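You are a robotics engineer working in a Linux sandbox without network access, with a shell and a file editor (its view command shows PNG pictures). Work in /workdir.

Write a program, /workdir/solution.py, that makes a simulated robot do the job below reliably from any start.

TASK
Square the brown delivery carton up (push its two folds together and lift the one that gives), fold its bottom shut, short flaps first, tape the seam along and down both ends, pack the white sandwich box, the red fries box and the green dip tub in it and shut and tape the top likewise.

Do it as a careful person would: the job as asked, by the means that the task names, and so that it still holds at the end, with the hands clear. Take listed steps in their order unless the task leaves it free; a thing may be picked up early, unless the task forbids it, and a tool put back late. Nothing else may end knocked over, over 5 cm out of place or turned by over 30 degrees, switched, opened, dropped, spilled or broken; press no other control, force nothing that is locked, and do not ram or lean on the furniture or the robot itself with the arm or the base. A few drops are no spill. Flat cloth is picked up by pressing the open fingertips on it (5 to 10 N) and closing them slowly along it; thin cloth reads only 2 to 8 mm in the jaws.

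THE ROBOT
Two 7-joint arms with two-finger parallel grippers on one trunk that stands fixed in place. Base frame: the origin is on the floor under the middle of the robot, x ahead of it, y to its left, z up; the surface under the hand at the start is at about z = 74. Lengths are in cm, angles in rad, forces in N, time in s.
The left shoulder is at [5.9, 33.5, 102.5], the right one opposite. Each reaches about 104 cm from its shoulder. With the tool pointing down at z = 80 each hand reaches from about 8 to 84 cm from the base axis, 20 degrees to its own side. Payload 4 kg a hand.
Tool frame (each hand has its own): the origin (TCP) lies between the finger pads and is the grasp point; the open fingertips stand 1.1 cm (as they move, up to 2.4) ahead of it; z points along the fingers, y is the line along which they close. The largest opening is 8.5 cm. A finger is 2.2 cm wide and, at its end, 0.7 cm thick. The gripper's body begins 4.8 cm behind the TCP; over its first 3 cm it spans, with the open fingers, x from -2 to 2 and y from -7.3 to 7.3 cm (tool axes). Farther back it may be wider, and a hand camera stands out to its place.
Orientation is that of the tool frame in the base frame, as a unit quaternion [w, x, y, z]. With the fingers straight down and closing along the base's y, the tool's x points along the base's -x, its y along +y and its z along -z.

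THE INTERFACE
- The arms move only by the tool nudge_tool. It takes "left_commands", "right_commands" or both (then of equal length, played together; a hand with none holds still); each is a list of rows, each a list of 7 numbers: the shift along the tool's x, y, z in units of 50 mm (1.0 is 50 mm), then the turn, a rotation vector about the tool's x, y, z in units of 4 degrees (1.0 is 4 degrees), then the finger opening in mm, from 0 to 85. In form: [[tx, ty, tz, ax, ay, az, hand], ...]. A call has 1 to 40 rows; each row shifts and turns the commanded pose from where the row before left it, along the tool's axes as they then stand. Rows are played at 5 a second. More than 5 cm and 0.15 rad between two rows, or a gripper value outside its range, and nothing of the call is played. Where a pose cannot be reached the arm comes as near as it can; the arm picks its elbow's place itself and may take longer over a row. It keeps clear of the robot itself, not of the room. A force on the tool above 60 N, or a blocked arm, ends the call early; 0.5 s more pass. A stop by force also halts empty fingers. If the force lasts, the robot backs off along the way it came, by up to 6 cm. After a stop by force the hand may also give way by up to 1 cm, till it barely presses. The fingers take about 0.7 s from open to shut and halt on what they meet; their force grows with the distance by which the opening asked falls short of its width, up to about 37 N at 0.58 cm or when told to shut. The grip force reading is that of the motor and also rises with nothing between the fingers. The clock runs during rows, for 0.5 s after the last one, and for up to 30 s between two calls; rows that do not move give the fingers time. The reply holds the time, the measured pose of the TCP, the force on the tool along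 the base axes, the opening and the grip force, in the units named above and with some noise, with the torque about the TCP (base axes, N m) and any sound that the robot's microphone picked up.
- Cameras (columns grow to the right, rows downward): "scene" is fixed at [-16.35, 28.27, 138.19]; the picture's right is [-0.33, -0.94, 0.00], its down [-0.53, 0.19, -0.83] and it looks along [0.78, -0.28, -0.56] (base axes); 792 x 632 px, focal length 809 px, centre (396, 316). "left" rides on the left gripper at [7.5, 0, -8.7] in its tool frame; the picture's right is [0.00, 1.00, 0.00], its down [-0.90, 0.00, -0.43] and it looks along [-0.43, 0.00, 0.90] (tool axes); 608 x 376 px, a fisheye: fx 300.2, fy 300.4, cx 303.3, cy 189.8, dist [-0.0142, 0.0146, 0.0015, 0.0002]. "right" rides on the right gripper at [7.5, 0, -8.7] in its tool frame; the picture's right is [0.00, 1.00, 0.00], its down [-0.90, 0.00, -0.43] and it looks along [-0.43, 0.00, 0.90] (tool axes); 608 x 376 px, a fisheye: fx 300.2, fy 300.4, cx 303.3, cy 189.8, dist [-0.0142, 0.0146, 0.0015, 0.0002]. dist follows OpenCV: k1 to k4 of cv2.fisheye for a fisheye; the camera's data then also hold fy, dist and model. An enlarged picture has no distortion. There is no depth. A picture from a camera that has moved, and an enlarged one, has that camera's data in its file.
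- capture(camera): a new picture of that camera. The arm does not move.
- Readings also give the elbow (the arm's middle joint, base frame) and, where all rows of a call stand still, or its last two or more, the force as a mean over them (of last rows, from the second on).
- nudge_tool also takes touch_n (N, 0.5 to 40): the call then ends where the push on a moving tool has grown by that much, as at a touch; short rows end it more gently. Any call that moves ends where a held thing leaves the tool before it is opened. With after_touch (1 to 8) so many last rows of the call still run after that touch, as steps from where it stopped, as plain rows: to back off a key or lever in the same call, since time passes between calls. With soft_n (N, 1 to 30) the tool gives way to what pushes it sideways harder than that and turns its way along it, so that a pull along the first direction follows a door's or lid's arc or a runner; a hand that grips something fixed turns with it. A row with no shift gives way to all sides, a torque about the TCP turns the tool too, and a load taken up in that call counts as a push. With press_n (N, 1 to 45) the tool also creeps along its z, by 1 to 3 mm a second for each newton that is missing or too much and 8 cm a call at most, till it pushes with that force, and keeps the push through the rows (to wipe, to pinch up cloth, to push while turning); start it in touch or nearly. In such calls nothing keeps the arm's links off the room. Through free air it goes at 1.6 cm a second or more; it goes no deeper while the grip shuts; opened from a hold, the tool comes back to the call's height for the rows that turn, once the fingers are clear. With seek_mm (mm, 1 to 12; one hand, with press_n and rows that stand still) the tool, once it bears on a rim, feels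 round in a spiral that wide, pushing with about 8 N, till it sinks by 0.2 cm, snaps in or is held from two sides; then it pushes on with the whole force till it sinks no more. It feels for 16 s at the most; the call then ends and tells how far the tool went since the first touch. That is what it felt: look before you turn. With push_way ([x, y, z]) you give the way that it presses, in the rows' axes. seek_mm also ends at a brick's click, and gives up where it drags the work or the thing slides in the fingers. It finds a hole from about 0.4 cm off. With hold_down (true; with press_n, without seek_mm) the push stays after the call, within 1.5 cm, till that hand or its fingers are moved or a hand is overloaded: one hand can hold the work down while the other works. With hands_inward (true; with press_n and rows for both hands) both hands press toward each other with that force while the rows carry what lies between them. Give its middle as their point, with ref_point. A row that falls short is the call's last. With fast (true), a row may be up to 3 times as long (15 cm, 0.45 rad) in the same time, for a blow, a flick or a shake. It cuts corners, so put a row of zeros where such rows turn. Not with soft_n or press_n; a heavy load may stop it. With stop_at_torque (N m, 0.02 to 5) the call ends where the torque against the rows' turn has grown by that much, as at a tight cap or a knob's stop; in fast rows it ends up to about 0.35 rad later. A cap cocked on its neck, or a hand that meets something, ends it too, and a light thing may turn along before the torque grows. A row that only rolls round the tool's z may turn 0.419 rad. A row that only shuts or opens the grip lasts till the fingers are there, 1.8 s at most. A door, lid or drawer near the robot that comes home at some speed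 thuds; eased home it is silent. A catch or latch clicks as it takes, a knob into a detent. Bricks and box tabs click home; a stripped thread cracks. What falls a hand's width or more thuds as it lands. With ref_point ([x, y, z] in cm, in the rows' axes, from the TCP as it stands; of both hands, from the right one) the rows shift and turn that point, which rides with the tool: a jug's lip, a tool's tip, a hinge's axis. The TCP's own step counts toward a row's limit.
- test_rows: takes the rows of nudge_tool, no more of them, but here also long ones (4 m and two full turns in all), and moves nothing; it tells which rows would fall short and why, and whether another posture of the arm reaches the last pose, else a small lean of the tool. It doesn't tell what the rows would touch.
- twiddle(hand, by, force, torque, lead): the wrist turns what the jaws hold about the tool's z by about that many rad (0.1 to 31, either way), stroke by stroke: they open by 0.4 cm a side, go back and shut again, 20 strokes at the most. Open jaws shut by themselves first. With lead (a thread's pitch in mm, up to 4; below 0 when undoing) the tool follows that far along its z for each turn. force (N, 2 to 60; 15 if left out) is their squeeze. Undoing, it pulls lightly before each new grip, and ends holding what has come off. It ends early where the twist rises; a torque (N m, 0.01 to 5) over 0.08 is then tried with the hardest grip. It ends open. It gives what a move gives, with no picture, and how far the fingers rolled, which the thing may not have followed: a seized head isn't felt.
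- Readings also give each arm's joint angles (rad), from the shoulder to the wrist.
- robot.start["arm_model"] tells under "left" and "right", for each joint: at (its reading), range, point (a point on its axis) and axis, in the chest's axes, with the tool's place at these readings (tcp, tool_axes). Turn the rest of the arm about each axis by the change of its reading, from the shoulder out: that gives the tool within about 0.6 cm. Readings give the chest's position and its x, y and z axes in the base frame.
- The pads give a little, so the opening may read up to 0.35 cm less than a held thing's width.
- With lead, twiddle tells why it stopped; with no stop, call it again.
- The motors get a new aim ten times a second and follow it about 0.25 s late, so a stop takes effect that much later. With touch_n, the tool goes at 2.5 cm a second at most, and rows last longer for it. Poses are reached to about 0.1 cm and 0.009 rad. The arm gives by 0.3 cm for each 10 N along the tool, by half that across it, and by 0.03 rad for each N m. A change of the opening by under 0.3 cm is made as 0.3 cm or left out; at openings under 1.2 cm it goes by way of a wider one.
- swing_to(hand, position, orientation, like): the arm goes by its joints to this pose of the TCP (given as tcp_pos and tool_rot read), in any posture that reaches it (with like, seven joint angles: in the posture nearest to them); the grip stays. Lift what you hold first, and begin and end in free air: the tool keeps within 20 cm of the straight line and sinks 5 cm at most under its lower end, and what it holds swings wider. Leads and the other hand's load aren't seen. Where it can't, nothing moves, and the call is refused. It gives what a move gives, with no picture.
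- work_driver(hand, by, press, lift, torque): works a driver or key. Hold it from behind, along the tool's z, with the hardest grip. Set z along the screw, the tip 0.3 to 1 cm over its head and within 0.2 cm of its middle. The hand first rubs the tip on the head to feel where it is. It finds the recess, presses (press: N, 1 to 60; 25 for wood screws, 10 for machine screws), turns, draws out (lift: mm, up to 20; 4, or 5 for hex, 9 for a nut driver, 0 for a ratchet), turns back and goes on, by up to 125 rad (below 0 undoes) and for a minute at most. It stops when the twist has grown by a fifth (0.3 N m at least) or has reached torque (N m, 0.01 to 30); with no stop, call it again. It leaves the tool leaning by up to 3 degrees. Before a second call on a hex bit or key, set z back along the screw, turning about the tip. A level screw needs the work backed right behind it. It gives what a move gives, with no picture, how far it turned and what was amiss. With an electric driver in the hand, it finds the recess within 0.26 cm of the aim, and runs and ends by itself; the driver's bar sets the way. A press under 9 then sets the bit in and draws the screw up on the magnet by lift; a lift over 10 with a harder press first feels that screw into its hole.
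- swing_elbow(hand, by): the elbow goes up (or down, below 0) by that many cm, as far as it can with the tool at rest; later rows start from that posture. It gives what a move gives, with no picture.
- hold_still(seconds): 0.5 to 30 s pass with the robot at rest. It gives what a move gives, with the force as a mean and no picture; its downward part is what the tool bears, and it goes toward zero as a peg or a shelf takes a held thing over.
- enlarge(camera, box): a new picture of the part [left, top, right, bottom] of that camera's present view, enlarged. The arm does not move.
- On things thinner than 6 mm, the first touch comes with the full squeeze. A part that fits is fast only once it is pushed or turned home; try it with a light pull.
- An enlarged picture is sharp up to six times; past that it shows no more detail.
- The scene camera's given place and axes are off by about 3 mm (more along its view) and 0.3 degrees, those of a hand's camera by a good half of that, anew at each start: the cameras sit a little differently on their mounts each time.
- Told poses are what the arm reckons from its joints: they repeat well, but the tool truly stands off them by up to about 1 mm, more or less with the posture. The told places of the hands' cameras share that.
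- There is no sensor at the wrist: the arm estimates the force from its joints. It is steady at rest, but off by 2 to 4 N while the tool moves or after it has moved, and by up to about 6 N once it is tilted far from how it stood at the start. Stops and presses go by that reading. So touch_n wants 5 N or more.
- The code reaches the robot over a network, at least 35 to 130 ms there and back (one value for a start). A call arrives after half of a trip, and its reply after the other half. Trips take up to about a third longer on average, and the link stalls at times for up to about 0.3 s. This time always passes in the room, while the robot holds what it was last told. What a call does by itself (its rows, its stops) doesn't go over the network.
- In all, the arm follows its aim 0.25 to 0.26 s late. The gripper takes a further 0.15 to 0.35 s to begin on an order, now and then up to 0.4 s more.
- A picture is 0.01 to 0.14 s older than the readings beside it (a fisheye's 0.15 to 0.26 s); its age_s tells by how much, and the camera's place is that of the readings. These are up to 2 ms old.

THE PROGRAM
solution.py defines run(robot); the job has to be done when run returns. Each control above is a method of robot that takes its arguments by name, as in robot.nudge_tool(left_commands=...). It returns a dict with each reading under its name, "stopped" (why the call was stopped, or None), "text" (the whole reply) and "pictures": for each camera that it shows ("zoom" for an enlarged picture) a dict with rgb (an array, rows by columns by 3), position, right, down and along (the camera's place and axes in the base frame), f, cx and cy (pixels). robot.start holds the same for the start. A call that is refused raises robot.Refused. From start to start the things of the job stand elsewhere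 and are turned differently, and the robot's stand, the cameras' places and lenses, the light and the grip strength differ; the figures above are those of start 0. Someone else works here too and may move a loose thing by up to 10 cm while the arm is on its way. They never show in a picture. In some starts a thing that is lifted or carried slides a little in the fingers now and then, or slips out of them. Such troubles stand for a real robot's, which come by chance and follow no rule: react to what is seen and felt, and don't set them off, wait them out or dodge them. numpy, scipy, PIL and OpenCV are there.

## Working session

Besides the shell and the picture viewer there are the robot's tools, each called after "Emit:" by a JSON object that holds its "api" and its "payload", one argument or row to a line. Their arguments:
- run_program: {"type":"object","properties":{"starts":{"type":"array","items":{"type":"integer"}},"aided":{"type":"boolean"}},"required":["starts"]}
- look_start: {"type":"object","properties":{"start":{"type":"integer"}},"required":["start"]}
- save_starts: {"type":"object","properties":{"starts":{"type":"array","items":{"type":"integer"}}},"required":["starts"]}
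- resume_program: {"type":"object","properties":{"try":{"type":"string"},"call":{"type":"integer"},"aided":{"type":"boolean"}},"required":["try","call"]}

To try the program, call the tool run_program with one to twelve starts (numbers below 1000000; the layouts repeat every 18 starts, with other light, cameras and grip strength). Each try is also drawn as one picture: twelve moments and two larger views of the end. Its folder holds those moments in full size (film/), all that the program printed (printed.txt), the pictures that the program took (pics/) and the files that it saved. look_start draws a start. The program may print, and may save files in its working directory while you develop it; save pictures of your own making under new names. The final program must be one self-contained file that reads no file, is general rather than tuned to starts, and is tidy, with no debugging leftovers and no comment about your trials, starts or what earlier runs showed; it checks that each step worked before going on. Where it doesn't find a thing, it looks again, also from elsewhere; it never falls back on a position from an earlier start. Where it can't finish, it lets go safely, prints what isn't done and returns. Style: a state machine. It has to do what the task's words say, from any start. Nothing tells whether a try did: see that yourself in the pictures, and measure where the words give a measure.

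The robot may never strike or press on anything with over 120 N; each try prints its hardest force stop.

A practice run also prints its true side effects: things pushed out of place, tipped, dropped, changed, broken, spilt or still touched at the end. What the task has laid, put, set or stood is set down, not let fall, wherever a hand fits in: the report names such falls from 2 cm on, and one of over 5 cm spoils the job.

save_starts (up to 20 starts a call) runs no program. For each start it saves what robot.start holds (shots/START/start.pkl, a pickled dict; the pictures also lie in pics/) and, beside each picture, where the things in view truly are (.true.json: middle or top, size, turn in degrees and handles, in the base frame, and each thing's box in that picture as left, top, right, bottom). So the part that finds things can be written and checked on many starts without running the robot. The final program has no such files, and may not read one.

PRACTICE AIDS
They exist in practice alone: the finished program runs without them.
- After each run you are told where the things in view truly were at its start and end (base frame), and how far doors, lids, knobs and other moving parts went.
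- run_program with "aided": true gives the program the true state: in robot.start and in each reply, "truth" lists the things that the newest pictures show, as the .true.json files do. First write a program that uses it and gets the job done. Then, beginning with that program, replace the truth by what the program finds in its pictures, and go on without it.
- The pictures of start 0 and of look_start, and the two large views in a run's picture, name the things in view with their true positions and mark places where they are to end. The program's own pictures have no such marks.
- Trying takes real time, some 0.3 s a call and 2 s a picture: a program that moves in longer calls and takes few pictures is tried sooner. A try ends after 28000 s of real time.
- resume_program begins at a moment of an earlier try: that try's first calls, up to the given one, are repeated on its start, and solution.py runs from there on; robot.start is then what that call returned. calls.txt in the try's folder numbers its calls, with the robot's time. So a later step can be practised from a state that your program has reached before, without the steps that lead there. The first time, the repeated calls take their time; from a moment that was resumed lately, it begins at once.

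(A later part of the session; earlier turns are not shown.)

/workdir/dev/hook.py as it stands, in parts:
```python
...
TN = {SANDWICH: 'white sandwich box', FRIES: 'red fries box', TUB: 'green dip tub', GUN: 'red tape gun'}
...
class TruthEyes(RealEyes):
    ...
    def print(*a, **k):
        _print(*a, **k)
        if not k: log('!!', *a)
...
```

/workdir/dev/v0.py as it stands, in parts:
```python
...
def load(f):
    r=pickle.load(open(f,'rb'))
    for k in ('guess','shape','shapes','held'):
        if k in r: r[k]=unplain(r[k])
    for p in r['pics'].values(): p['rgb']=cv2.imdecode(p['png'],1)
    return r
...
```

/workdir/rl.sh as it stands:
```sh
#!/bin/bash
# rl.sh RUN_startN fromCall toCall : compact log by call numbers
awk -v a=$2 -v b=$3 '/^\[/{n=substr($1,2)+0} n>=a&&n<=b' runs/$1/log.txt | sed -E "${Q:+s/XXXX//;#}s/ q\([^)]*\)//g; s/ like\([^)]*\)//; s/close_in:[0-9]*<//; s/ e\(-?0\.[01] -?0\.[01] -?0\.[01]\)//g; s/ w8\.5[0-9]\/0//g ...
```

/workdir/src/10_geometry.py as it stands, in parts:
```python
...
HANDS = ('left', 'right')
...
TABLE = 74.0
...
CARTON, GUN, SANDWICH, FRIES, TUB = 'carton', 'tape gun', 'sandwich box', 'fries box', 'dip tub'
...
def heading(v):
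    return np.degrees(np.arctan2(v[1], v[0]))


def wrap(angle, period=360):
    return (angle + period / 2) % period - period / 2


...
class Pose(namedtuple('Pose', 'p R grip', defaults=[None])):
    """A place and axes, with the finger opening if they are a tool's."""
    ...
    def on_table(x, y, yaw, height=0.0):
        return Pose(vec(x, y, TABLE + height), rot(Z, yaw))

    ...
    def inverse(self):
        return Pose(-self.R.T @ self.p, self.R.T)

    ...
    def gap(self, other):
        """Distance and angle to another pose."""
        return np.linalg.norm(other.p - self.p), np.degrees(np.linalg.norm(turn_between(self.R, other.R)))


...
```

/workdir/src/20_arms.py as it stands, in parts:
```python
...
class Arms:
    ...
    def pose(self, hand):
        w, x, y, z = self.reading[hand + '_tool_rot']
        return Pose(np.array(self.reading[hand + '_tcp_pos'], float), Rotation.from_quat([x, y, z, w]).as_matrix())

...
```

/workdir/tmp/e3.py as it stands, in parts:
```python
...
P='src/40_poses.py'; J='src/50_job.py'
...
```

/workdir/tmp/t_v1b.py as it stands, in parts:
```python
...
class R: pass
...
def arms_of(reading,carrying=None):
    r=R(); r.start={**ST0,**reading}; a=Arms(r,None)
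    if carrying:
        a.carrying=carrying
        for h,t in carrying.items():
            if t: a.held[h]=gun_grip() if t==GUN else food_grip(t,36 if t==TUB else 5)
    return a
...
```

```bash
cd /workdir && W=240 ./rl.sh 029_start7 206 252; cat vt.sh; cat dev/v17.py; ls runs/029_start7 | tr '\n' ' '
```

```text
[207] 446s pass_on:495<pack:461 |r p(18.0 -5.1 22.6) e(-1.7 -3.8 9.8) F(2 1 -1) w8.48/0  d(0.1 -0.4) -1
[208] 448s pick:518 swing_to |l p(-25.6 25.5 10.5) e(-6.4 24.7 -1.6) F(-2 1 -1) w6.00/0
[209] 451s pick:518 swing_to |l p(-21.9 49.0 23.0) e(3.7 23.5 12.5) F(-2 -1 -1) w6.00/0
[210] 456s pick:518 swing_to |l p(-27.9 48.5 15.2) e(-6.0 -0.4 -7.8) F(-1 -0 -1) w6.00/0
[211] 457s pick:518 swing_to |l p(-18.1 39.0 12.7) e(9.8 -9.5 -2.5) F(-0 -0 -1) w6.00/0
[212] 459s pick:518 |l p(-18.1 39.1 12.7) F(-0 -0 -1) w7.81/0
   see food sandwich box (87.9 13.5) 90 err(0.2 -0.0) -0.9 (0.98 0.98 14823.20) 0.8s
[216] 463s pick:518 |l p(-21.5 40.5 12.7) e(-3.4 1.4 -0.0) F(-0 -1 -0) w7.81/0
   see food sandwich box (87.8 13.4) 91 err(0.1 0.1) 0.3 (0.96 0.99 16530.80) 0.8s
[220] 468s pick:521<pass_on:496 |l p(-21.4 40.6 9.7) e(0.2 0.2 -3.0) F(1 -1 -1) w7.81/0
[221] 470s pick:522<pass_on:496 |l p(-21.3 40.7 5.5) e(0.1 0.0 -4.2) F(-0 -1 8) w7.84/1
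[222] 471s pick:523<pass_on:496 |l p(-21.2 40.7 5.8) e(0.2 0.1 1.1) F(-2 -2 10) w5.95/3
[223] 474s pick:523<pass_on:496 |l p(-21.1 40.8 5.9) e(0.3 0.1 1.2) F(0 -1 -0) w5.52/1 STOP stopped in row 4 (left hand): the held thing left the tool; the commanded pose is now the measured one
[224] 476s pick:523<pass_on:496 |l p(-21.0 40.8 6.0) F(-0 -1 2) w5.04/2
[225] 477s pick:523<pass_on:496 |l p(-21.1 40.9 6.2) e(0.0 0.1 0.3) F(0 -3 2) w4.64/4
[226] 479s pick:523<pass_on:496 |l p(-21.0 40.8 6.4) e(0.1 0.1 0.5) F(0 -2 5) w4.16/4
[227] 482s pick:524<pass_on:496 |l p(-21.0 40.8 6.4) e(0.1 0.0 0.5) F(-1 -2 -0) w7.87/0
!! pack: the fingers missed the sandwich box
[228] 483s back_off:129<recover:77 |l p(-21.0 40.8 6.4) F(-1 -1 -0)
[229] 485s back_off:130<recover:77 |l p(-21.8 39.7 9.0) e(-0.8 -1.1 2.6) F(-0 -1 -0)
[230] 486s back_off:129<recover:77 |r p(18.0 -5.1 22.6) F(1 1 0) w8.48/0
[231] 488s back_off:130<recover:77 |r p(18.9 -6.0 25.8) e(0.9 -1.0 3.2) F(1 1 -1) w8.48/0
[232] 489s rise:118<back_off:131 |l p(-23.5 38.0 23.9) e(-1.7 -1.8 14.3) F(-1 -2 -2)
>> pack at call 232
[233] 493s pass_on:495<pack:461 |r p(18.0 -5.0 22.6) e(-0.9 1.1 -3.1) F(0 0 1) w8.48/0
[234] 496s pick:518 |l p(-21.5 40.5 12.1) e(1.9 2.7 -12.5) F(-1 -1 -1) w7.84/0
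   see food sandwich box (90.0 13.1) -91 err(0.0 -0.1) -0.0 (0.98 0.97 16425.80) 0.8s
[238] 501s pick:518 |l p(-18.8 41.9 12.7) e(2.7 1.4 0.7) F(-3 -0 -2) w7.84/0
   see food sandwich box (90.1 13.1) -91 err(0.0 0.0) -0.0 (0.98 0.99 15461.80) 0.8s
[242] 506s pick:521<pass_on:496 |l p(-18.8 41.9 9.7) e(-0.0 0.1 -3.0) F(1 -1 -1) w7.84/0
[243] 507s pick:522<pass_on:496 |l p(-18.8 42.0 4.8) e(0.0 0.1 -4.9) F(1 -2 1) w7.84/0
[244] 509s pick:523<pass_on:496 |l p(-18.8 42.0 4.9) e(0.0 0.0 0.2) F(-2 -1 2) w6.75/32
[245] 511s pick:527<pass_on:496 |l p(-18.8 42.0 6.7) e(0.0 0.0 2.0) F(-1 1 -2) w5.04/0 STOP stopped in row 3 (left hand): the held thing left the tool; the commanded pose is now the measured one  d(0.1 -0.4) -1 in(-1.1 0.2 3.6)
!! pack: the sandwich box slipped out of the fingers
[246] 512s back_off:129<recover:77 |l p(-18.8 42.0 6.7) F(-1 0 -3) w6.00/0  d(0.1 -0.4) -1
[247] 514s back_off:130<recover:77 |l p(-20.1 41.3 9.7) e(-1.3 -0.7 3.0) F(-1 -2 -2) w6.00/0
[248] 515s back_off:129<recover:77 |r p(18.0 -5.0 22.6) F(0 -1 0) w8.48/0
[249] 516s back_off:130<recover:77 |r p(18.9 -6.0 25.8) e(0.8 -1.0 3.1) F(-0 -0 0) w8.48/0
[250] 518s rise:118<back_off:131 |l p(-21.5 39.2 24.6) e(-1.4 -2.1 14.9) F(-1 -1 -2) w6.00/0
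>> locate_food at call 250
   see food sandwich box (92.2 12.9) -85 err(-0.1 0.4) -0.3 (0.89 0.98 5015.60) 0.8s
   inside sandwich box (-18.6 43.4 3.3) -21 0
   inside fries box (-24.9 32.0 3.2) -29 0
   inside dip tub (-29.2 23.7 3.1) -27 0
>> pack at call 253
#!/bin/bash
cd /workdir; n=$1; shift; cat src/10_geometry.py src/20_arms.py src/3*.py src/40_poses.py dev/v0.py dev/$n.py > tmp/t_$n.py; python3 tmp/t_$n.py "$@"
ims=[];lab=[]
for f in sys.argv[2:]:
    r=load(f)
    for c in sys.argv[1].split(','):
        if c in r['pics']: ims.append(r['pics'][c]['rgb']); lab.append(f.split('/')[1][4:]+' '+f.split('_')[-2]+' '+c)
sheet(ims,2 if len(ims)<5 else 3 if len(ims)<10 else 4,700 if len(ims)<5 else 500 if len(ims)<10 else 380,labels=lab)
calls.txt film film.png log.txt look_0003_likeliest.pkl look_0003_survey.pkl look_0009_carton.pkl look_0029_likeliest.pkl look_0037_carton.pkl look_0046_likeliest.pkl look_0056_carton.pkl look_0068_likeliest.pkl look_0074_carton.pkl look_0087_likeliest.pkl look_0091_carton.pkl look_0102_likeliest.pkl look_0107_gun.pkl look_0117_carton.pkl look_0170_gun.pkl look_0176_likeliest.pkl look_0176_taped.pkl look_0184_carton.pkl look_0193_likeliest.pkl look_0197_carton.pkl look_0206_likeliest.pkl look_0215_food.pkl look_0219_food.pkl look_0237_food.pkl look_0241_food.pkl look_0253_food.pkl pics printed.txt solution.py states.json 
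```

```bash
cd /workdir && W=240 ./rl.sh 029_start3 236 272; ./vt.sh v17 left,scene runs/029_start7/look_0219_food.pkl runs/029_start7/look_0241_food.pkl
```

```text
[236] 514s pick:522<pack:463 |r p(-40.5 -1.4 4.7) e(0.1 -0.0 -4.9) F(1 -1 2) w7.80/0
[237] 516s pick:523<pack:463 |r p(-40.5 -1.4 4.7) F(1 -1 2) w5.56/13
[238] 518s pick:527<pack:463 |r p(-40.5 -1.4 6.7) e(0.0 -0.0 2.0) F(-0 -1 -1) w5.56/12  d(-1.3 0.2) -5 in(1.3 0.0 1.5)
[239] 520s rise:118<pick:528 |r p(-40.4 -1.4 26.7) e(0.2 -0.1 20.0) F(1 -1 -2) w5.56/12  d(-1.3 0.2) -5 in(1.3 -0.0 1.5)
[240] 523s find_carton:157 |r p(-4.1 -1.4 25.2) e(36.5 -0.0 -1.5) F(-1 -1 -0) w5.56/13  d(-2.1 -0.0) -5 in(1.3 -0.0 1.7)
   see carton  (65.3 -15.0) -66 err(0.4 -0.0) 0.2 (0.89 0.94 63759.40) 1.0s
[244] 527s pack:466 |r p(-4.3 -1.2 11.3) e(-2.0 0.3 -13.9) F(1 -1 -2) w5.56/12  d(-0.4 0.0) -0 in(1.3 -0.0 1.8)
[245] 531s pack:467 |r p(-4.3 -1.2 4.8) e(-0.1 0.1 -6.5) F(1 -1 0) w5.56/13
[246] 532s pack:468 |r p(-4.2 -1.1 4.4) e(-0.0 0.2 -0.4) F(1 -2 3) w5.56/13  d(-0.4 0.0) -0 in(1.3 0.0 1.7)
[247] 534s release:542<pack:472 |r p(-4.2 -1.1 4.3) e(-0.0 0.2 0.0) F(1 -2 1) w6.44/0  d(-0.4 0.0) -0
[248] 537s pack:474 |r p(-4.2 -1.1 25.4) e(0.0 0.2 21.1) F(0 -1 1) w6.40/0
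>> locate_food at call 248
   see food sandwich box (63.9 -11.1) 25 err(-0.1 -0.1) 0.7 (0.68 1.00 6147.00) 1.5s
   inside sandwich box (-3.8 0.3 2.9) -90 0
   inside fries box (-46.8 -7.4 3.2) -69 0
   inside dip tub (-55.1 -11.1 3.1) -66 0
>> pack at call 251
[252] 542s park:490<pack:462 |l p(-67.0 4.6 36.0) F(-0 1 -0) w6.01/0
[253] 546s pick:518 |r p(-46.8 -8.3 12.5) e(-42.6 -7.0 -12.8) F(1 -1 2) w7.80/0
   see food fries box (39.4 25.1) 45 err(-0.0 -0.0) -0.2 (0.99 1.00 15927.00) 0.7s
[257] 550s pick:521<pack:463 |r p(-46.7 -8.5 9.3) e(0.1 -0.2 -3.2) F(-0 -2 1) w7.80/0
[258] 552s pick:522<pack:463 |r p(-46.7 -8.1 5.2) e(0.1 0.4 -4.2) F(0 1 11) w8.16/0
[259] 558s pick:523<pack:463 |r p(-46.6 -8.3 4.8) e(0.1 0.2 0.4) F(2 -1 6) w5.64/2
[260] 560s pick:527<pack:463 |r p(-46.7 -8.4 6.6) e(-0.0 0.0 2.2) F(-2 -2 3) w5.28/0  d(-0.4 0.0) -0 in(0.1 3.0 3.4)
[261] 562s rise:118<pick:528 |r p(-46.3 -9.1 26.5) e(0.4 -0.6 20.1) F(0 -1 -0) w4.97/0  d(-0.4 0.0) -0 in(-0.8 2.8 23.3)
   SLIDE fries box (0.1 3.0 3.4) -> (-0.8 2.8 23.3)
[262] 568s find_carton:157 |r p(4.1 -1.3 25.1) e(50.3 7.9 -1.3) F(-0 -2 1) w4.97/0  d(-0.4 0.0) -0 in(-7.3 -48.2 21.2)
   SLIDE fries box (-0.8 2.8 23.3) -> (-7.3 -48.2 21.2)
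   see carton  (65.1 -14.8) -66 err(0.1 -0.1) 0.2 (0.87 0.97 68296.00) 0.9s
[266] 572s pack:466 |r p(4.1 -1.2 11.1) e(-0.3 -0.1 -14.0) F(-0 -2 1) w4.97/0  d(-0.1 0.1) -0 in(-6.2 -47.8 7.6)
   SLIDE fries box (-7.3 -48.2 21.2) -> (-6.2 -47.8 7.6)
[267] 576s pack:467 |r p(4.1 -1.2 4.5) e(-0.1 0.1 -6.5) F(0 -3 1) w4.97/0  d(-0.1 0.1) -0 in(-5.6 -47.8 1.1)
   SLIDE fries box (-6.2 -47.8 7.6) -> (-5.6 -47.8 1.1)
[268] 579s pack:468 |r p(-0.5 -1.2 4.1) e(-4.7 0.1 -0.4) F(1 -1 1) w4.97/0  d(-0.1 0.1) -0 in(-5.6 -43.2 0.6)
   SLIDE fries box (-5.6 -47.8 1.1) -> (-5.6 -43.2 0.6)
[269] 581s release:542<pack:472 |r p(-0.4 -1.2 4.1) F(1 -1 2) w5.72/0  d(-0.1 0.1) -0
[270] 584s pack:474 |r p(-0.4 -1.2 25.2) e(-0.1 0.1 21.2) F(-0 -2 0) w5.76/0
>> locate_food at call 270
   see food fries box None WRONG Pose(p=array([41. , 22.3, 75.2]), R=array([[ 0.59, -0.81,  0.  ],
       [ 0.81,  0.59,  0.  ],
       [ 0.  ,  0.  ,  1.  ]]), grip=None) (0.00 1.00 0.00) 1.6s
   inside sandwich box (-7.2 0.6 2.9) 77 0
   inside fries box (-43.6 -7.1 3.2) -60 0
   inside dip tub (-55.1 -11.1 3.1) -66 0
```

View /workdir/tmp/m.png

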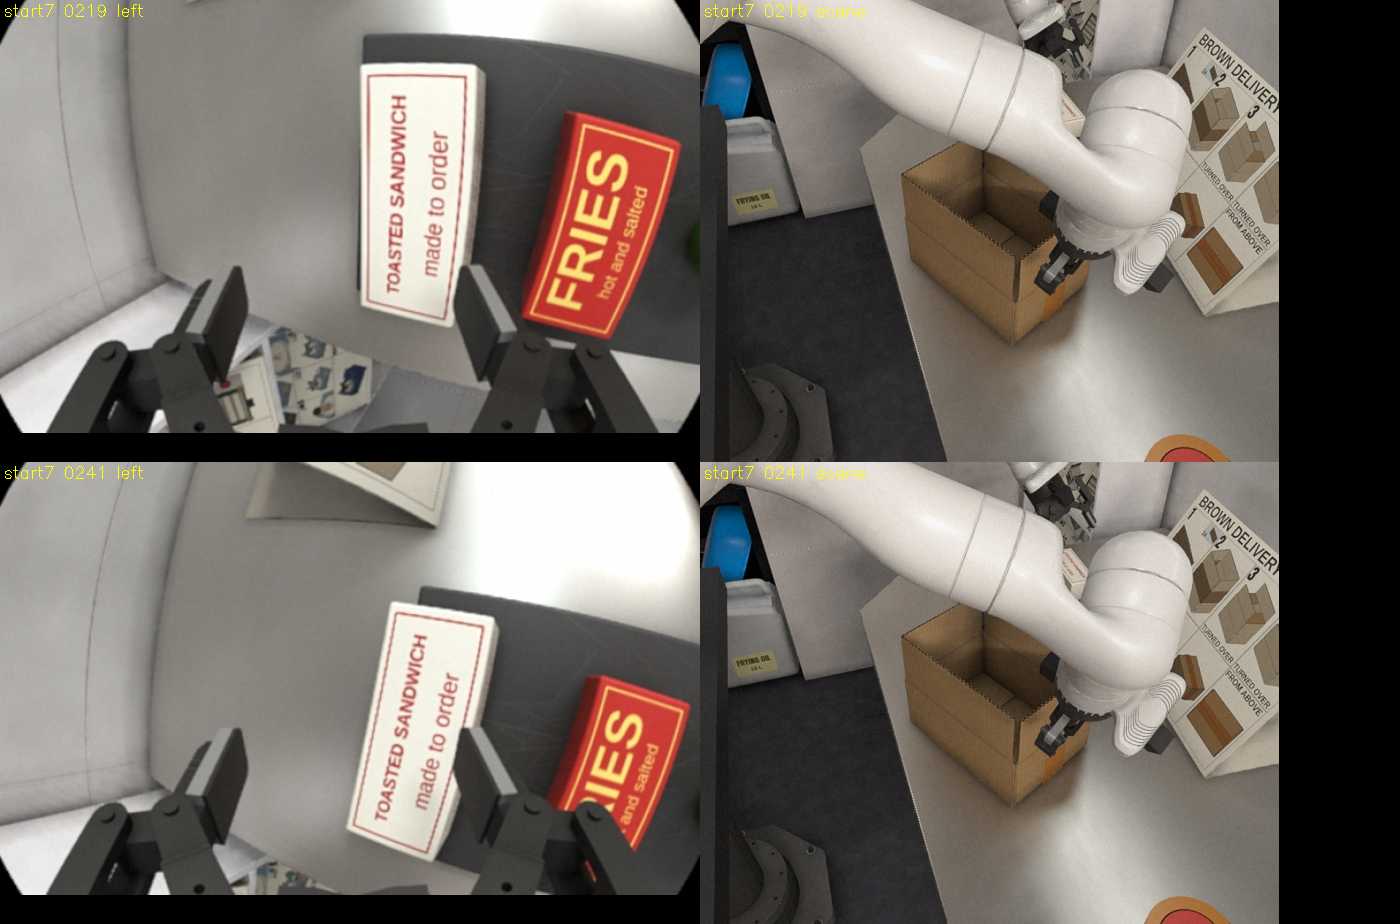

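```bash
cd /workdir && cat dev/v0.py | head -50; cat > dev/v18.py <<'E'
import glob
names={'white sandwich box':'S','red fries box':'F','green dip tub':'T','red tape gun':'G'}
for d in sorted(glob.glob('runs/02[789]_start*')):
    last={}; out=[]
    for f in sorted(glob.glob(d+'/look_*.pkl')):
        r=pickle.load(open(f,'rb'))
        for k,s in names.items():
            if k in r['truth']:
                c=np.array(r['truth'][k]['centre'][:2])
                if s in last and 1<np.linalg.norm(c-last[s])<14 and not r['carrying']['right'] and not r['carrying']['left']: out.append(f"{s}@{r['n']}:{np.linalg.norm(c-last[s]):.1f}")
                last[s]=c
    print(d[5:],' '.join(out))
E
./vt.sh v18; grep -H SLIDE runs/02[789]_start*/log.txt | cut -c6-120 | head -60
```

```text
import pickle,json,time,sys,glob
from PIL import Image
np.set_printoptions(precision=2,suppress=True,linewidth=200)
L=json.load(open('dev/layouts.json'))
TN = {SANDWICH: 'white sandwich box', FRIES: 'red fries box', TUB: 'green dip tub', GUN: 'red tape gun', CARTON:'brown delivery carton'}
class R: pass
ST0=pickle.load(open("shots/0/start.pkl","rb"))
def arms_of(reading,carrying=None):
    r=R(); r.start={**ST0,**reading}; a=Arms(r,None)
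    if carrying:
        a.carrying=carrying
        for h,t in carrying.items():
            if t: a.held[h]=gun_grip() if t==GUN else food_grip(t,36 if t==TUB else 5)
    return a
def overlay(v,colour,items=(),raw=False):
    im=v.rgb.copy()
    if not raw:
        m=v.maps[colour]; im[m>.5]=(im[m>.5]*.5+np.array([255,0,255])*.5).astype(np.uint8); z=np.abs(m)<.01; im[z]=(im[z]*.6+np.array([0,0,255])*.4).astype(np.uint8)
    for model,pose,col in items:
        for solids in model.values():
            cv2.drawContours(im,cv2.findContours(v.outline(solids,pose),cv2.RETR_LIST,cv2.CHAIN_APPROX_NONE)[0],-1,col,1)
    return im
def sheet(ims,cols,w,name='tmp/m.png',labels=None):
    h=int(w*.66); W=np.zeros((h*((len(ims)+cols-1)//cols),w*cols,3),np.uint8)
    for k,im in enumerate(ims):
        s=min(w/im.shape[1],h/im.shape[0]); im=cv2.resize(im,None,fx=s,fy=s,interpolation=cv2.INTER_AREA)[:h,:w]
        if labels: cv2.putText(im,str(labels[k]),(3,16),0,.55,(255,255,0),1)
        W[h*(k//cols):h*(k//cols)+im.shape[0],w*(k%cols):w*(k%cols)+im.shape[1]]=im
    Image.fromarray(W).save(name)
def start_views(s):
    st=pickle.load(open(f'shots/{s}/start.pkl','rb')); a=arms_of(st)
    return [View(st['pictures'][c],a) for c in ('scene','left','right')]

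def unplain(v):
    if isinstance(v,tuple) and v and isinstance(v[0],str) and v[0]=='Pose': return Pose(v[1],v[2])
    if isinstance(v,tuple) and v and isinstance(v[0],str) and v[0]=='Shape': return Shape(*v[1:])
    if isinstance(v,list): return [unplain(x) for x in v]
    return v
def load(f):
    r=pickle.load(open(f,'rb'))
    for k in ('guess','shape','shapes','held'):
        if k in r: r[k]=unplain(r[k])
    for p in r['pics'].values(): p['rgb']=cv2.imdecode(p['png'],1)
    return r
class Rb:
    def __init__(s,pics): s.pics=pics
    def capture(s,camera): return {'pictures':s.pics}
def eyes_of(r):
    a=arms_of(r['reading'],r['carrying'])
    if r.get('held'):
028_start0 S@30:1.8 G@343:13.6 G@424:13.2
028_start11 G@173:13.5 F@257:1.4
028_start13 S@262:1.1 F@262:1.7
028_start14 S@342:1.3 F@342:2.0 T@409:1.3 G@531:13.8
028_start15 S@273:1.2 F@309:1.7 T@334:1.4
028_start16 S@308:7.7 S@349:1.1 F@349:3.0 S@381:1.7 F@381:1.9 S@402:1.3 F@402:1.2 T@402:1.3
028_start2 S@260:1.3 F@260:1.3 F@306:1.1
028_start3 G@229:13.5 S@311:1.6 F@311:2.2
028_start6 S@224:13.7 S@261:1.2 F@261:1.9
028_start7 
028_start8 S@249:1.3 F@249:1.8
028_start9 F@348:1.3
029_start0 S@30:1.9 G@177:13.7 S@238:1.7 S@260:3.2 F@260:4.2 G@409:12.2
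029_start1 S@279:2.7 F@279:3.9 T@322:1.5
029_start10 S@241:1.9 S@263:3.3 F@263:4.4 T@271:8.3
029_start11 S@236:1.4 S@258:2.7 F@258:3.7 T@280:1.4 G@406:13.5
029_start13 S@312:3.0 F@312:4.4
029_start16 T@303:2.5
029_start17 S@255:3.3 F@255:4.5
029_start3 G@191:12.5 S@251:1.8 S@273:3.4
029_start4 S@250:3.3 F@250:5.0
029_start5 S@246:3.4 F@246:4.6
029_start6 S@227:13.2 S@266:3.2 F@266:4.4 G@410:13.9
029_start7 S@237:2.2 S@253:1.7
028_start14/log.txt:   SLIDE fries box (-0.7 0.1 1.0) -> (-2.6 0.6 8.9)
028_start16/log.txt:   SLIDE tape gun (-4.3 1.7 4.6) -> (-4.9 1.8 5.1)
028_start16/log.txt:   SLIDE tape gun (-4.9 1.8 5.1) -> (-5.2 1.8 5.6)
028_start16/log.txt:   SLIDE tape gun (-5.2 1.8 5.6) -> (-5.3 2.1 5.4)
028_start16/log.txt:   SLIDE tape gun (-5.3 2.1 5.4) -> (-5.6 1.8 5.4)
028_start16/log.txt:   SLIDE tape gun (-5.6 1.8 5.4) -> (-5.6 1.4 5.3)
028_start16/log.txt:   SLIDE tape gun (-5.6 1.4 5.3) -> (-5.4 1.8 5.5)
028_start16/log.txt:   SLIDE sandwich box (0.8 0.0 1.5) -> (-2.0 -1.5 27.3)
028_start16/log.txt:   SLIDE dip tub (-0.8 0.1 0.8) -> (-1.2 0.1 -0.1)
028_start3/log.txt:   SLIDE tape gun (-3.7 1.7 4.6) -> (-3.8 2.2 4.4)
028_start3/log.txt:   SLIDE tape gun (-3.8 2.2 4.4) -> (-3.9 1.8 4.6)
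028_start3/log.txt:   SLIDE tape gun (-3.9 1.8 4.6) -> (-4.2 1.4 4.4)
028_start3/log.txt:   SLIDE tape gun (-4.2 1.4 4.4) -> (-4.0 1.7 4.5)
028_start3/log.txt:   SLIDE tape gun (-3.3 1.8 4.7) -> (-3.6 1.8 4.4)
028_start3/log.txt:   SLIDE tape gun (-3.6 1.8 4.4) -> (-3.8 1.7 4.0)
028_start3/log.txt:   SLIDE tape gun (-3.8 1.7 4.0) -> (-5.3 1.5 1.7)
028_start3/log.txt:   SLIDE tape gun (-5.3 1.5 1.7) -> (-6.0 1.8 1.6)
028_start3/log.txt:   SLIDE tape gun (-6.0 1.8 1.6) -> (-5.8 1.8 3.1)
028_start3/log.txt:   SLIDE tape gun (-5.8 1.8 3.1) -> (-5.8 2.3 3.0)
028_start3/log.txt:   SLIDE tape gun (-5.8 2.3 3.0) -> (-6.0 1.8 3.1)
028_start3/log.txt:   SLIDE tape gun (-6.0 1.8 3.1) -> (-6.1 1.8 2.2)
028_start3/log.txt:   SLIDE tape gun (-6.1 1.8 2.2) -> (-6.1 1.7 1.8)
028_start3/log.txt:   SLIDE tape gun (-6.1 1.7 1.8) -> (-6.0 2.3 1.7)
028_start3/log.txt:   SLIDE tape gun (-6.0 2.3 1.7) -> (-6.1 1.8 1.8)
028_start3/log.txt:   SLIDE tape gun (-6.1 1.8 1.8) -> (-6.1 1.8 1.4)
028_start3/log.txt:   SLIDE tape gun (-6.1 1.8 1.4) -> (-5.9 2.3 1.3)
028_start3/log.txt:   SLIDE tape gun (-5.9 2.3 1.3) -> (-6.1 1.7 1.2)
028_start3/log.txt:   SLIDE tape gun (-6.1 1.7 1.2) -> (-6.0 1.7 0.8)
028_start3/log.txt:   SLIDE tape gun (-6.0 1.7 0.8) -> (-6.2 1.8 1.3)
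028_start3/log.txt:   SLIDE tape gun (-6.2 1.8 1.3) -> (-5.8 1.7 3.6)
028_start6/log.txt:   SLIDE tape gun (-4.1 1.7 4.2) -> (-4.7 1.7 4.8)
028_start6/log.txt:   SLIDE tape gun (-4.7 1.7 4.8) -> (-4.4 1.8 5.5)
028_start6/log.txt:   SLIDE tape gun (-4.0 1.7 4.1) -> (-4.0 1.8 4.6)
028_start6/log.txt:   SLIDE tape gun (-4.0 1.8 4.6) -> (-4.9 1.8 5.3)
028_start6/log.txt:   SLIDE tape gun (-4.9 1.8 5.3) -> (-5.1 1.8 4.9)
028_start6/log.txt:   SLIDE tape gun (-5.1 1.8 4.9) -> (-6.4 1.8 1.0)
028_start6/log.txt:   SLIDE tape gun (-6.4 1.8 1.0) -> (-6.5 1.7 1.3)
028_start6/log.txt:   SLIDE tape gun (-6.5 1.7 1.3) -> (-6.1 1.7 4.1)
028_start7/log.txt:   SLIDE tape gun (-4.3 1.7 4.5) -> (-21.5 23.3 22.4)
028_start9/log.txt:   SLIDE tape gun (-4.2 1.7 4.4) -> (-4.2 2.1 4.3)
028_start9/log.txt:   SLIDE tape gun (-4.2 2.1 4.3) -> (-4.3 1.7 4.4)
029_start10/log.txt:   SLIDE tape gun (-4.9 1.8 5.0) -> (-4.3 1.7 5.4)
029_start10/log.txt:   SLIDE tape gun (-4.3 1.7 5.4) -> (-4.7 1.7 5.2)
029_start10/log.txt:   SLIDE sandwich box (-0.4 -0.0 1.4) -> (-2.8 0.4 13.4)
029_start10/log.txt:   SLIDE dip tub (-0.8 -0.0 0.9) -> (-25.1 -0.7 14.0)
029_start10/log.txt:   SLIDE tape gun (-3.7 1.7 5.9) -> (-4.0 1.7 5.7)
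029_start13/log.txt:   SLIDE tape gun (-3.6 1.8 3.9) -> (-3.7 1.8 4.9)
029_start13/log.txt:   SLIDE sandwich box (1.4 -0.1 1.5) -> (0.4 -0.0 12.3)
029_start13/log.txt:   SLIDE fries box (1.1 -0.1 1.4) -> (-0.7 -1.0 27.8)
029_start16/log.txt:   SLIDE fries box (0.8 0.1 1.3) -> (0.4 0.2 3.9)
029_start16/log.txt:   SLIDE fries box (0.4 0.2 3.9) -> (0.8 0.1 3.7)
029_start16/log.txt:   SLIDE tape gun (-4.3 1.7 4.4) -> (-4.7 1.8 4.8)
029_start17/log.txt:   SLIDE tape gun (-4.1 1.8 4.4) -> (-3.6 1.8 4.9)
029_start17/log.txt:   SLIDE tape gun (-4.0 1.9 4.1) -> (-4.3 1.6 4.3)
029_start3/log.txt:   SLIDE fries box (0.1 3.0 3.4) -> (-0.8 2.8 23.3)
029_start3/log.txt:   SLIDE fries box (-0.8 2.8 23.3) -> (-7.3 -48.2 21.2)
029_start3/log.txt:   SLIDE fries box (-7.3 -48.2 21.2) -> (-6.2 -47.8 7.6)
029_start3/log.txt:   SLIDE fries box (-6.2 -47.8 7.6) -> (-5.6 -47.8 1.1)
029_start3/log.txt:   SLIDE fries box (-5.6 -47.8 1.1) -> (-5.6 -43.2 0.6)
```

```bash
cd /workdir && cat > dev/v19.py <<'E'
import glob
for d in sorted(glob.glob(sys.argv[1])):
    out=[]
    fs=[f for f in sorted(glob.glob(d+'/look_*_food.pkl'))]
    for f in fs:
        r=pickle.load(open(f,'rb'))
        if 'pick' not in r['where']: continue
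        t=r['truth'][TN[r['name']]]; P=Pose.on_table(*t['centre'][:2],t['yaw'],t['foot_top_z'][0]-TABLE)
        a=arms_of(r['reading']); h=min(HANDS,key=lambda h:a.pose(h).gap(P)[0]); T=P.inverse()@a.pose(h)
        roll=np.degrees(np.arcsin(T.R[2,1])); skew=wrap(heading(T.R[:,1])-90,180); pitch=np.degrees(np.arcsin(-T.R[2,0]))
        out.append(f"{r['name'][0]}{h[0]}@{r['n']} p{-pitch:.0f} r{roll:.0f} s{skew:.0f} ({T.p[0]:.1f} {T.p[1]:.1f})" if r['name']!=TUB else f"T{h[0]}@{r['n']}")
    print(d[5:],' | '.join(out))
E
./vt.sh v19 'runs/02[89]_start*'
```

```text
028_start0 
028_start11 sr@220 p5 r-0 s-0 (-1.8 0.4) | fr@241 p15 r4 s0 (-0.1 -0.1) | Tr@262 | Tr@266 | Tr@270 | Tr@274 | Tr@288 | Tr@302 | Tr@306 | Tr@310 | Tr@314 | Tr@318 | Tr@322 | Tr@332
028_start13 sr@221 p5 r-0 s-0 (1.2 0.3) | sr@225 p5 r0 s-1 (1.5 -0.4) | fr@246 p5 r-0 s-0 (1.3 0.0) | Tr@271 | Tr@275 | Tr@279 | Tr@283 | Tr@289 | Tr@295 | Tr@305 | Tr@309 | Tr@315 | Tr@319 | Tr@323 | Tr@329 | Tr@339 | Tr@343 | Tr@349 | Tr@355 | Tr@361 | Tr@365 | Tr@378 | Tr@384 | Tr@390 | Tr@394 | Tr@398 | Tr@404
028_start14 sl@258 p15 r-0 s1 (0.2 0.0) | sr@275 p5 r0 s0 (-0.9 0.0) | fl@296 p20 r-0 s1 (-0.0 0.1) | fl@311 p20 r-0 s-3 (-0.5 0.5) | fr@326 p5 r0 s-0 (-0.9 -0.0) | Tr@347 | Tr@351 | Tr@355 | Tr@359 | Tr@363 | Tr@367 | Tr@377 | Tr@381 | Tr@385 | Tr@389 | Tr@393
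028_start15 sl@238 p5 r24 s1 (1.8 -0.0) | sr@257 p5 r-0 s-3 (1.4 -0.6) | fl@278 p5 r8 s2 (1.6 -0.0) | fr@293 p5 r-0 s-1 (1.1 -0.3) | Tr@314 | Tr@318
028_start16 sr@293 p5 r0 s2 (2.0 0.9) | sr@308 p5 r0 s-5 (0.7 1.5) | fr@333 p5 r0 s1 (1.4 -0.0) | Tr@357 | Tr@361 | Tr@365
028_start2 sl@208 p5 r0 s2 (-1.1 -0.3) | sr@223 p5 r0 s-0 (-1.4 0.1) | fr@244 p15 r8 s-0 (0.1 0.1) | Tr@268 | Tr@272
028_start3 sr@274 p5 r0 s2 (2.0 0.6) | fr@295 p5 r0 s0 (1.2 0.2) | Tr@319 | Tr@323 | Tr@327 | Tr@331 | Tr@335 | Tr@339 | Tr@349 | Tr@353 | Tr@357 | Tr@361 | Tr@365
028_start6 sl@209 p5 r0 s-2 (-1.3 0.3) | sr@224 p10 r0 s0 (-0.5 0.7) | fr@245 p5 r0 s-1 (1.3 -0.2) | Tr@269 | Tr@273 | Tr@277 | Tr@281 | Tr@285 | Tr@289 | Tr@299 | Tr@303 | Tr@307 | Tr@311 | Tr@315 | Tr@319
028_start7 
028_start8 sr@212 p5 r0 s1 (2.2 0.2) | fr@233 p5 r0 s-1 (1.2 -0.0) | Tr@257 | Tr@261
028_start9 sl@275 p15 r0 s-7 (1.2 -0.9) | sl@279 p10 r-0 s0 (-0.3 -0.1) | sr@296 p5 r-0 s1 (-1.4 0.0) | fl@317 p20 r-0 s-2 (-0.2 -0.4) | fr@332 p5 r0 s-0 (-1.3 0.0) | Tr@353
029_start0 sr@221 p10 r-0 s6 (2.3 1.1) | fr@243 p15 r-4 s3 (0.1 -0.2) | Tr@265
029_start1 sl@208 p30 r-0 s-2 (0.5 -0.6) | sr@225 p5 r0 s-0 (1.3 -0.1) | fl@247 p25 r0 s-2 (0.2 0.0) | fr@262 p5 r0 s-1 (1.1 -0.1) | Tl@284 | Tr@305
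029_start10 sr@206 p15 r0 s0 (-0.1 0.2) | sr@224 p15 r-0 s1 (-0.0 0.3) | fr@246 p5 r-0 s3 (1.3 0.0) | Tr@271 | Tr@275 | Tr@293
029_start11 sr@219 p5 r0 s-1 (-1.7 0.3) | fr@241 p15 r4 s1 (-0.0 0.1) | Tr@263
029_start13 sr@221 p5 r0 s0 (1.2 0.3) | sr@239 p5 r-0 s-0 (1.8 -1.2) | fr@265 p5 r-0 s-0 (1.5 0.1) | fr@287 p5 r-0 s-0 (-1.2 0.1) | Tr@321
029_start16 sr@225 p5 r-0 s2 (1.6 0.4) | fr@247 p5 r-0 s1 (1.3 -0.1) | Tr@271
029_start17 sr@208 p5 r-0 s-8 (-1.4 0.9) | sr@212 p5 r-0 s0 (-1.5 0.0) | fr@238 p5 r-0 s1 (-1.5 -0.1) | Tr@263
029_start3 sr@234 p5 r0 s3 (2.2 0.5) | fr@256 p5 r-0 s-0 (1.2 -0.0)
029_start4 sr@211 p5 r-0 s0 (1.1 -0.4) | fr@233 p5 r-0 s-0 (1.5 -0.3) | Tr@259
029_start5 sr@207 p5 r0 s-0 (1.4 -0.0) | fr@229 p5 r-0 s-0 (1.2 0.2) | Tr@254
029_start6 sl@212 p5 r0 s-2 (-1.4 0.2) | sr@227 p5 r0 s2 (-1.5 0.1) | fr@249 p5 r-0 s-1 (1.3 0.1) | Tr@274
029_start7 sl@215 p17 r-28 s-1 (2.2 -0.1) | sl@219 p4 r-28 s-1 (-1.5 -0.3) | sl@237 p4 r-27 s2 (-1.7 -2.5) | sl@241 p22 r-28 s12 (0.1 -0.1)
```

```bash
cd /workdir && W=200 ./rl.sh 029_start16 247 270 | grep -v 'inside'; echo; grep -n '!!' runs/029_start10/log.txt; W=200 ./rl.sh 029_start10 274 293 | grep -v inside; for s in 0 6 11 13 16 1 4 5 10 17; do echo $s $(grep inside runs/029_start$s/log.txt | tail -3 | sed 's/inside//; s/box//; s/  */ /g'); done
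```

```text
[248] 540s pick:521<pack:463 |r p(-35.8 -12.6 9.4) e(-0.1 0.3 -3.2) F(-1 -1 0) w7.88/0
[249] 542s pick:522<pack:463 |r p(-35.8 -12.6 4.4) e(-0.1 -0.0 -5.0) F(-1 0 0) w7.88/0
[250] 543s pick:523<pack:463 |r p(-35.8 -12.6 4.5) F(-1 0 0) w5.32/21
[251] 544s pick:527<pack:463 |r p(-35.8 -12.6 6.4) e(0.0 0.0 2.0) F(-2 -1 -1) w5.32/20  d(0.1 -0.3) -0 in(0.8 0.1 1.3)
[252] 547s rise:118<pick:528 |r p(-35.8 -12.6 26.4) e(-0.0 -0.0 20.0) F(-2 1 -2) w5.32/19  d(0.1 -0.3) -0 in(0.4 0.2 3.9)
   SLIDE fries box (0.8 0.1 1.3) -> (0.4 0.2 3.9)
[253] 550s find_carton:157 |r p(4.2 -1.3 25.0) e(40.0 11.3 -1.4) F(-0 0 -1) w5.32/19  d(0.1 -0.3) -0 in(0.4 0.1 3.9)
   see carton  (64.0 -19.7) -65 err(-0.1 0.3) -0.1 (0.89 0.99 72344.40) 0.9s
[257] 554s pack:466 |r p(4.1 -1.3 11.0) e(-0.1 0.0 -14.0) F(-1 -0 -0) w5.32/19  d(0.1 -0.3) 0 in(0.4 0.1 3.9)
[258] 557s pack:467 |r p(4.1 -1.2 6.3) e(-0.1 0.1 -4.7) F(-0 -0 1) w5.32/19 STOP stopped in row 12 (right hand): the force on the tool changed by as much as was asked; the commanded pose now lies on t
   SLIDE fries box (0.4 0.2 3.9) -> (0.8 0.1 3.7)
[259] 559s release:542<pack:472 |r p(4.1 -1.2 6.3) F(0 0 1) w6.16/0  d(0.1 -0.3) 0
[260] 562s pack:474 |r p(4.1 -1.1 25.2) e(0.0 0.0 18.9) F(0 1 1) w6.16/0
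>> locate_food at call 260
   see food fries box (66.1 -23.0) -158 err(0.7 0.3) -1.5 (0.78 1.00 5143.20) 1.4s
>> pack at call 263
[264] 567s park:490<pack:462 |l p(-70.7 8.5 36.0) F(0 -1 1) w6.00/0
[265] 569s pick:518 swing_to |r p(2.3 -0.5 31.1) e(-1.8 0.7 5.9) F(1 -1 -0) w6.16/0
[266] 573s pick:518 swing_to |r p(-38.2 -6.2 19.7) e(-40.6 -5.7 -11.4) F(-0 -0 -1) w6.16/0
[267] 575s pick:518 swing_to |r p(-44.4 -14.6 12.1) e(-6.2 -8.4 -7.6) F(-1 1 -1) w6.16/0
[268] 576s pick:518 |r p(-44.4 -14.6 12.2) F(-1 1 -1) w7.88/0
   see food dip tub (32.1 14.7) -9 err(-0.1 0.2) 0.0 (0.99 1.00 5664.60) 0.7s

190:!! pack: the sandwich box slipped out of the fingers
259:!! pack: the dip tub slipped out of the fingers
416:!! inspect: the tape does not cover the seam and both ends
488:!! The carton is packed and taped.
[276] 577s pick:521<pack:463 |r p(-44.2 6.9 9.2) e(-0.0 -0.1 -3.0) F(-0 -2 0) w7.88/0
[277] 578s pick:522<pack:463 |r p(-44.1 7.0 4.2) e(0.1 0.0 -4.9) F(1 -2 2) w7.88/0
[278] 581s pick:523<pack:463 |r p(-44.1 7.0 4.3) F(-0 -2 1) w5.12/13
[279] 582s pick:527<pack:463 |r p(-44.1 7.1 6.3) e(0.1 0.0 2.1) F(-0 -3 -1) w5.12/13  d(-0.2 -0.1) -0 in(-0.8 -0.0 0.9)
[280] 584s rise:118<pick:528 |r p(-44.0 7.1 26.2) e(0.1 0.0 20.0) F(-0 -3 -1) w5.12/13
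[281] 586s find_carton:157 |r p(-38.1 6.3 27.9) e(6.0 -0.7 1.7) F(-2 -2 0) w4.68/0 STOP stopped in row 3 (right hand): the held thing left the tool; the commanded pose is now the measured one ['thud']
   SLIDE dip tub (-0.8 -0.0 0.9) -> (-25.1 -0.7 14.0)
!! pack: the dip tub slipped out of the fingers
[282] 587s back_off:129<recover:77 |l p(-68.7 12.0 35.9) F(1 -0 0) w8.04/0  d(-0.2 -0.1) -0
[283] 589s back_off:130<recover:77 |l p(-69.0 11.4 39.4) e(-0.3 -0.6 3.5) F(-1 -1 -1) w8.04/0
[284] 590s back_off:129<recover:77 |r p(-38.1 6.3 27.9) F(-2 -1 -0) w5.68/0
[285] 592s back_off:130<recover:77 |r p(-37.7 4.9 31.0) e(0.4 -1.4 3.0) F(0 -2 0) w5.68/0
>> locate_food at call 285
   see food dip tub (41.9 11.1) 42 err(0.7 -0.1) 0.0 (0.84 0.99 2095.80) 1.9s
>> pack at call 288
[289] 598s park:490<pack:462 |l p(-68.6 12.2 36.0) e(0.4 0.8 -3.4) F(-1 -1 -0) w8.04/0
[290] 601s pick:518 |r p(-35.9 -4.9 11.0) e(1.8 -9.8 -20.0) F(-2 -4 1) w7.88/0
   see food dip tub (41.4 11.1) 42 err(0.3 0.2) 0.0 (0.77 0.99 4562.40) 1.5s
0 sandwich (-7.6 -0.1 2.9) 89 0 fries (-0.6 -0.1 2.4) -89 0 dip tub (6.3 -0.0 2.6) -36 0
6 sandwich (-7.3 0.3 2.9) 81 0 fries (-0.2 0.0 2.4) -90 0 dip tub (6.6 0.2 2.6) 75 0
11 sandwich (-6.8 -0.0 2.9) 88 0 fries (0.8 -0.1 2.4) -89 0 dip tub (6.5 0.3 2.6) 70 0
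13 sandwich (-7.3 0.5 2.9) 79 0 fries (-0.2 0.2 2.4) -90 0 dip tub (6.3 -0.0 2.6) 47 0
16 sandwich (-4.4 -0.0 2.9) -90 0 fries (4.0 0.2 2.7) 89 0 dip tub (3.6 0.9 6.6) -25 0
1 sandwich (-6.9 0.2 2.9) 81 0 fries (0.3 -0.2 2.4) -90 0 dip tub (5.9 0.0 2.6) -66 0
4 sandwich (-7.3 0.4 2.9) 76 0 fries (-0.4 -0.5 2.4) 90 0 dip tub (6.1 -0.4 2.6) -69 0
5 sandwich (-7.6 0.1 2.9) 81 0 fries (-0.4 -0.2 2.4) -90 0 dip tub (6.4 -0.1 2.6) 7 0
10 sandwich (-7.3 0.1 2.9) 82 0 fries (-0.1 -0.0 2.4) -90 0 dip tub (6.2 -0.0 2.6) -27 180
17 sandwich (-7.4 0.3 2.9) 78 0 fries (-0.3 -0.1 2.4) -90 0 dip tub (6.3 0.3 2.6) 4 0
```

```bash
cd /workdir && grep -n 'taped\|WRONG' runs/029_start*/log.txt | grep -v 'start3/.*food' | cut -c6-140; cat dev/v7.py; ls runs/029_start10/*taped*
```

```text
029_start0/log.txt:166:   see taped  True  0.1s
029_start0/log.txt:377:   see taped  True  0.1s
029_start0/log.txt:382:!! The carton is packed and taped.
029_start1/log.txt:157:   see taped  True  0.1s
029_start1/log.txt:406:   see taped  True  0.1s
029_start1/log.txt:411:!! The carton is packed and taped.
029_start10/log.txt:155:   see taped  True  0.1s
029_start10/log.txt:287:   see food dip tub None WRONG Pose(p=array([ 65.3, -23.9,  74.7]), R=array([[ 0.45,  0.89,  0.  ],
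029_start10/log.txt:294:   see food dip tub None WRONG Pose(p=array([ 65.3, -23.9,  74.7]), R=array([[ 0.45,  0.89,  0.  ],
029_start10/log.txt:415:   see taped  False WRONG True  0.1s
029_start10/log.txt:483:   see taped  True  0.1s
029_start10/log.txt:488:!! The carton is packed and taped.
029_start11/log.txt:162:   see taped  True  0.1s
029_start11/log.txt:374:   see taped  True  0.1s
029_start11/log.txt:379:!! The carton is packed and taped.
029_start13/log.txt:164:   see taped  True  0.1s
029_start13/log.txt:232:   see food sandwich box None WRONG Pose(p=array([ 62.2, -16. ,  74.7]), R=array([[ 0.88, -0.47,  0.  ],
029_start13/log.txt:450:   see taped  True  0.1s
029_start13/log.txt:455:!! The carton is packed and taped.
029_start16/log.txt:168:   see taped  True  0.1s
029_start16/log.txt:367:   see taped  True  0.1s
029_start16/log.txt:373:!! The carton is packed and taped.
029_start17/log.txt:152:   see taped  True  0.1s
029_start17/log.txt:366:   see taped  True  0.1s
029_start17/log.txt:372:!! The carton is packed and taped.
029_start3/log.txt:176:   see taped  True  0.1s
029_start4/log.txt:153:   see taped  True  0.1s
029_start4/log.txt:365:   see taped  True  0.1s
029_start4/log.txt:370:!! The carton is packed and taped.
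029_start5/log.txt:152:   see taped  True  0.1s
029_start5/log.txt:366:   see taped  True  0.1s
029_start5/log.txt:373:!! The carton is packed and taped.
029_start6/log.txt:155:   see taped  True  0.1s
029_start6/log.txt:376:   see taped  True  0.1s
029_start6/log.txt:382:!! The carton is packed and taped.
029_start7/log.txt:159:   see taped  True  0.1s
ims=[];lab=[]
for f in sys.argv[1:]:
    r=load(f)
    for c in ('left','right'):
        im=r['pics'][c]['rgb']; ims.append(im); lab.append(f.split('/')[1][4:]+' '+f.split('_')[-2]+' '+c)
sheet(ims,4 if len(ims)>2 else 2,380 if len(ims)>2 else 600,labels=lab)
runs/029_start10/look_0171_taped.pkl
runs/029_start10/look_0440_taped.pkl
runs/029_start10/look_0509_taped.pkl
```

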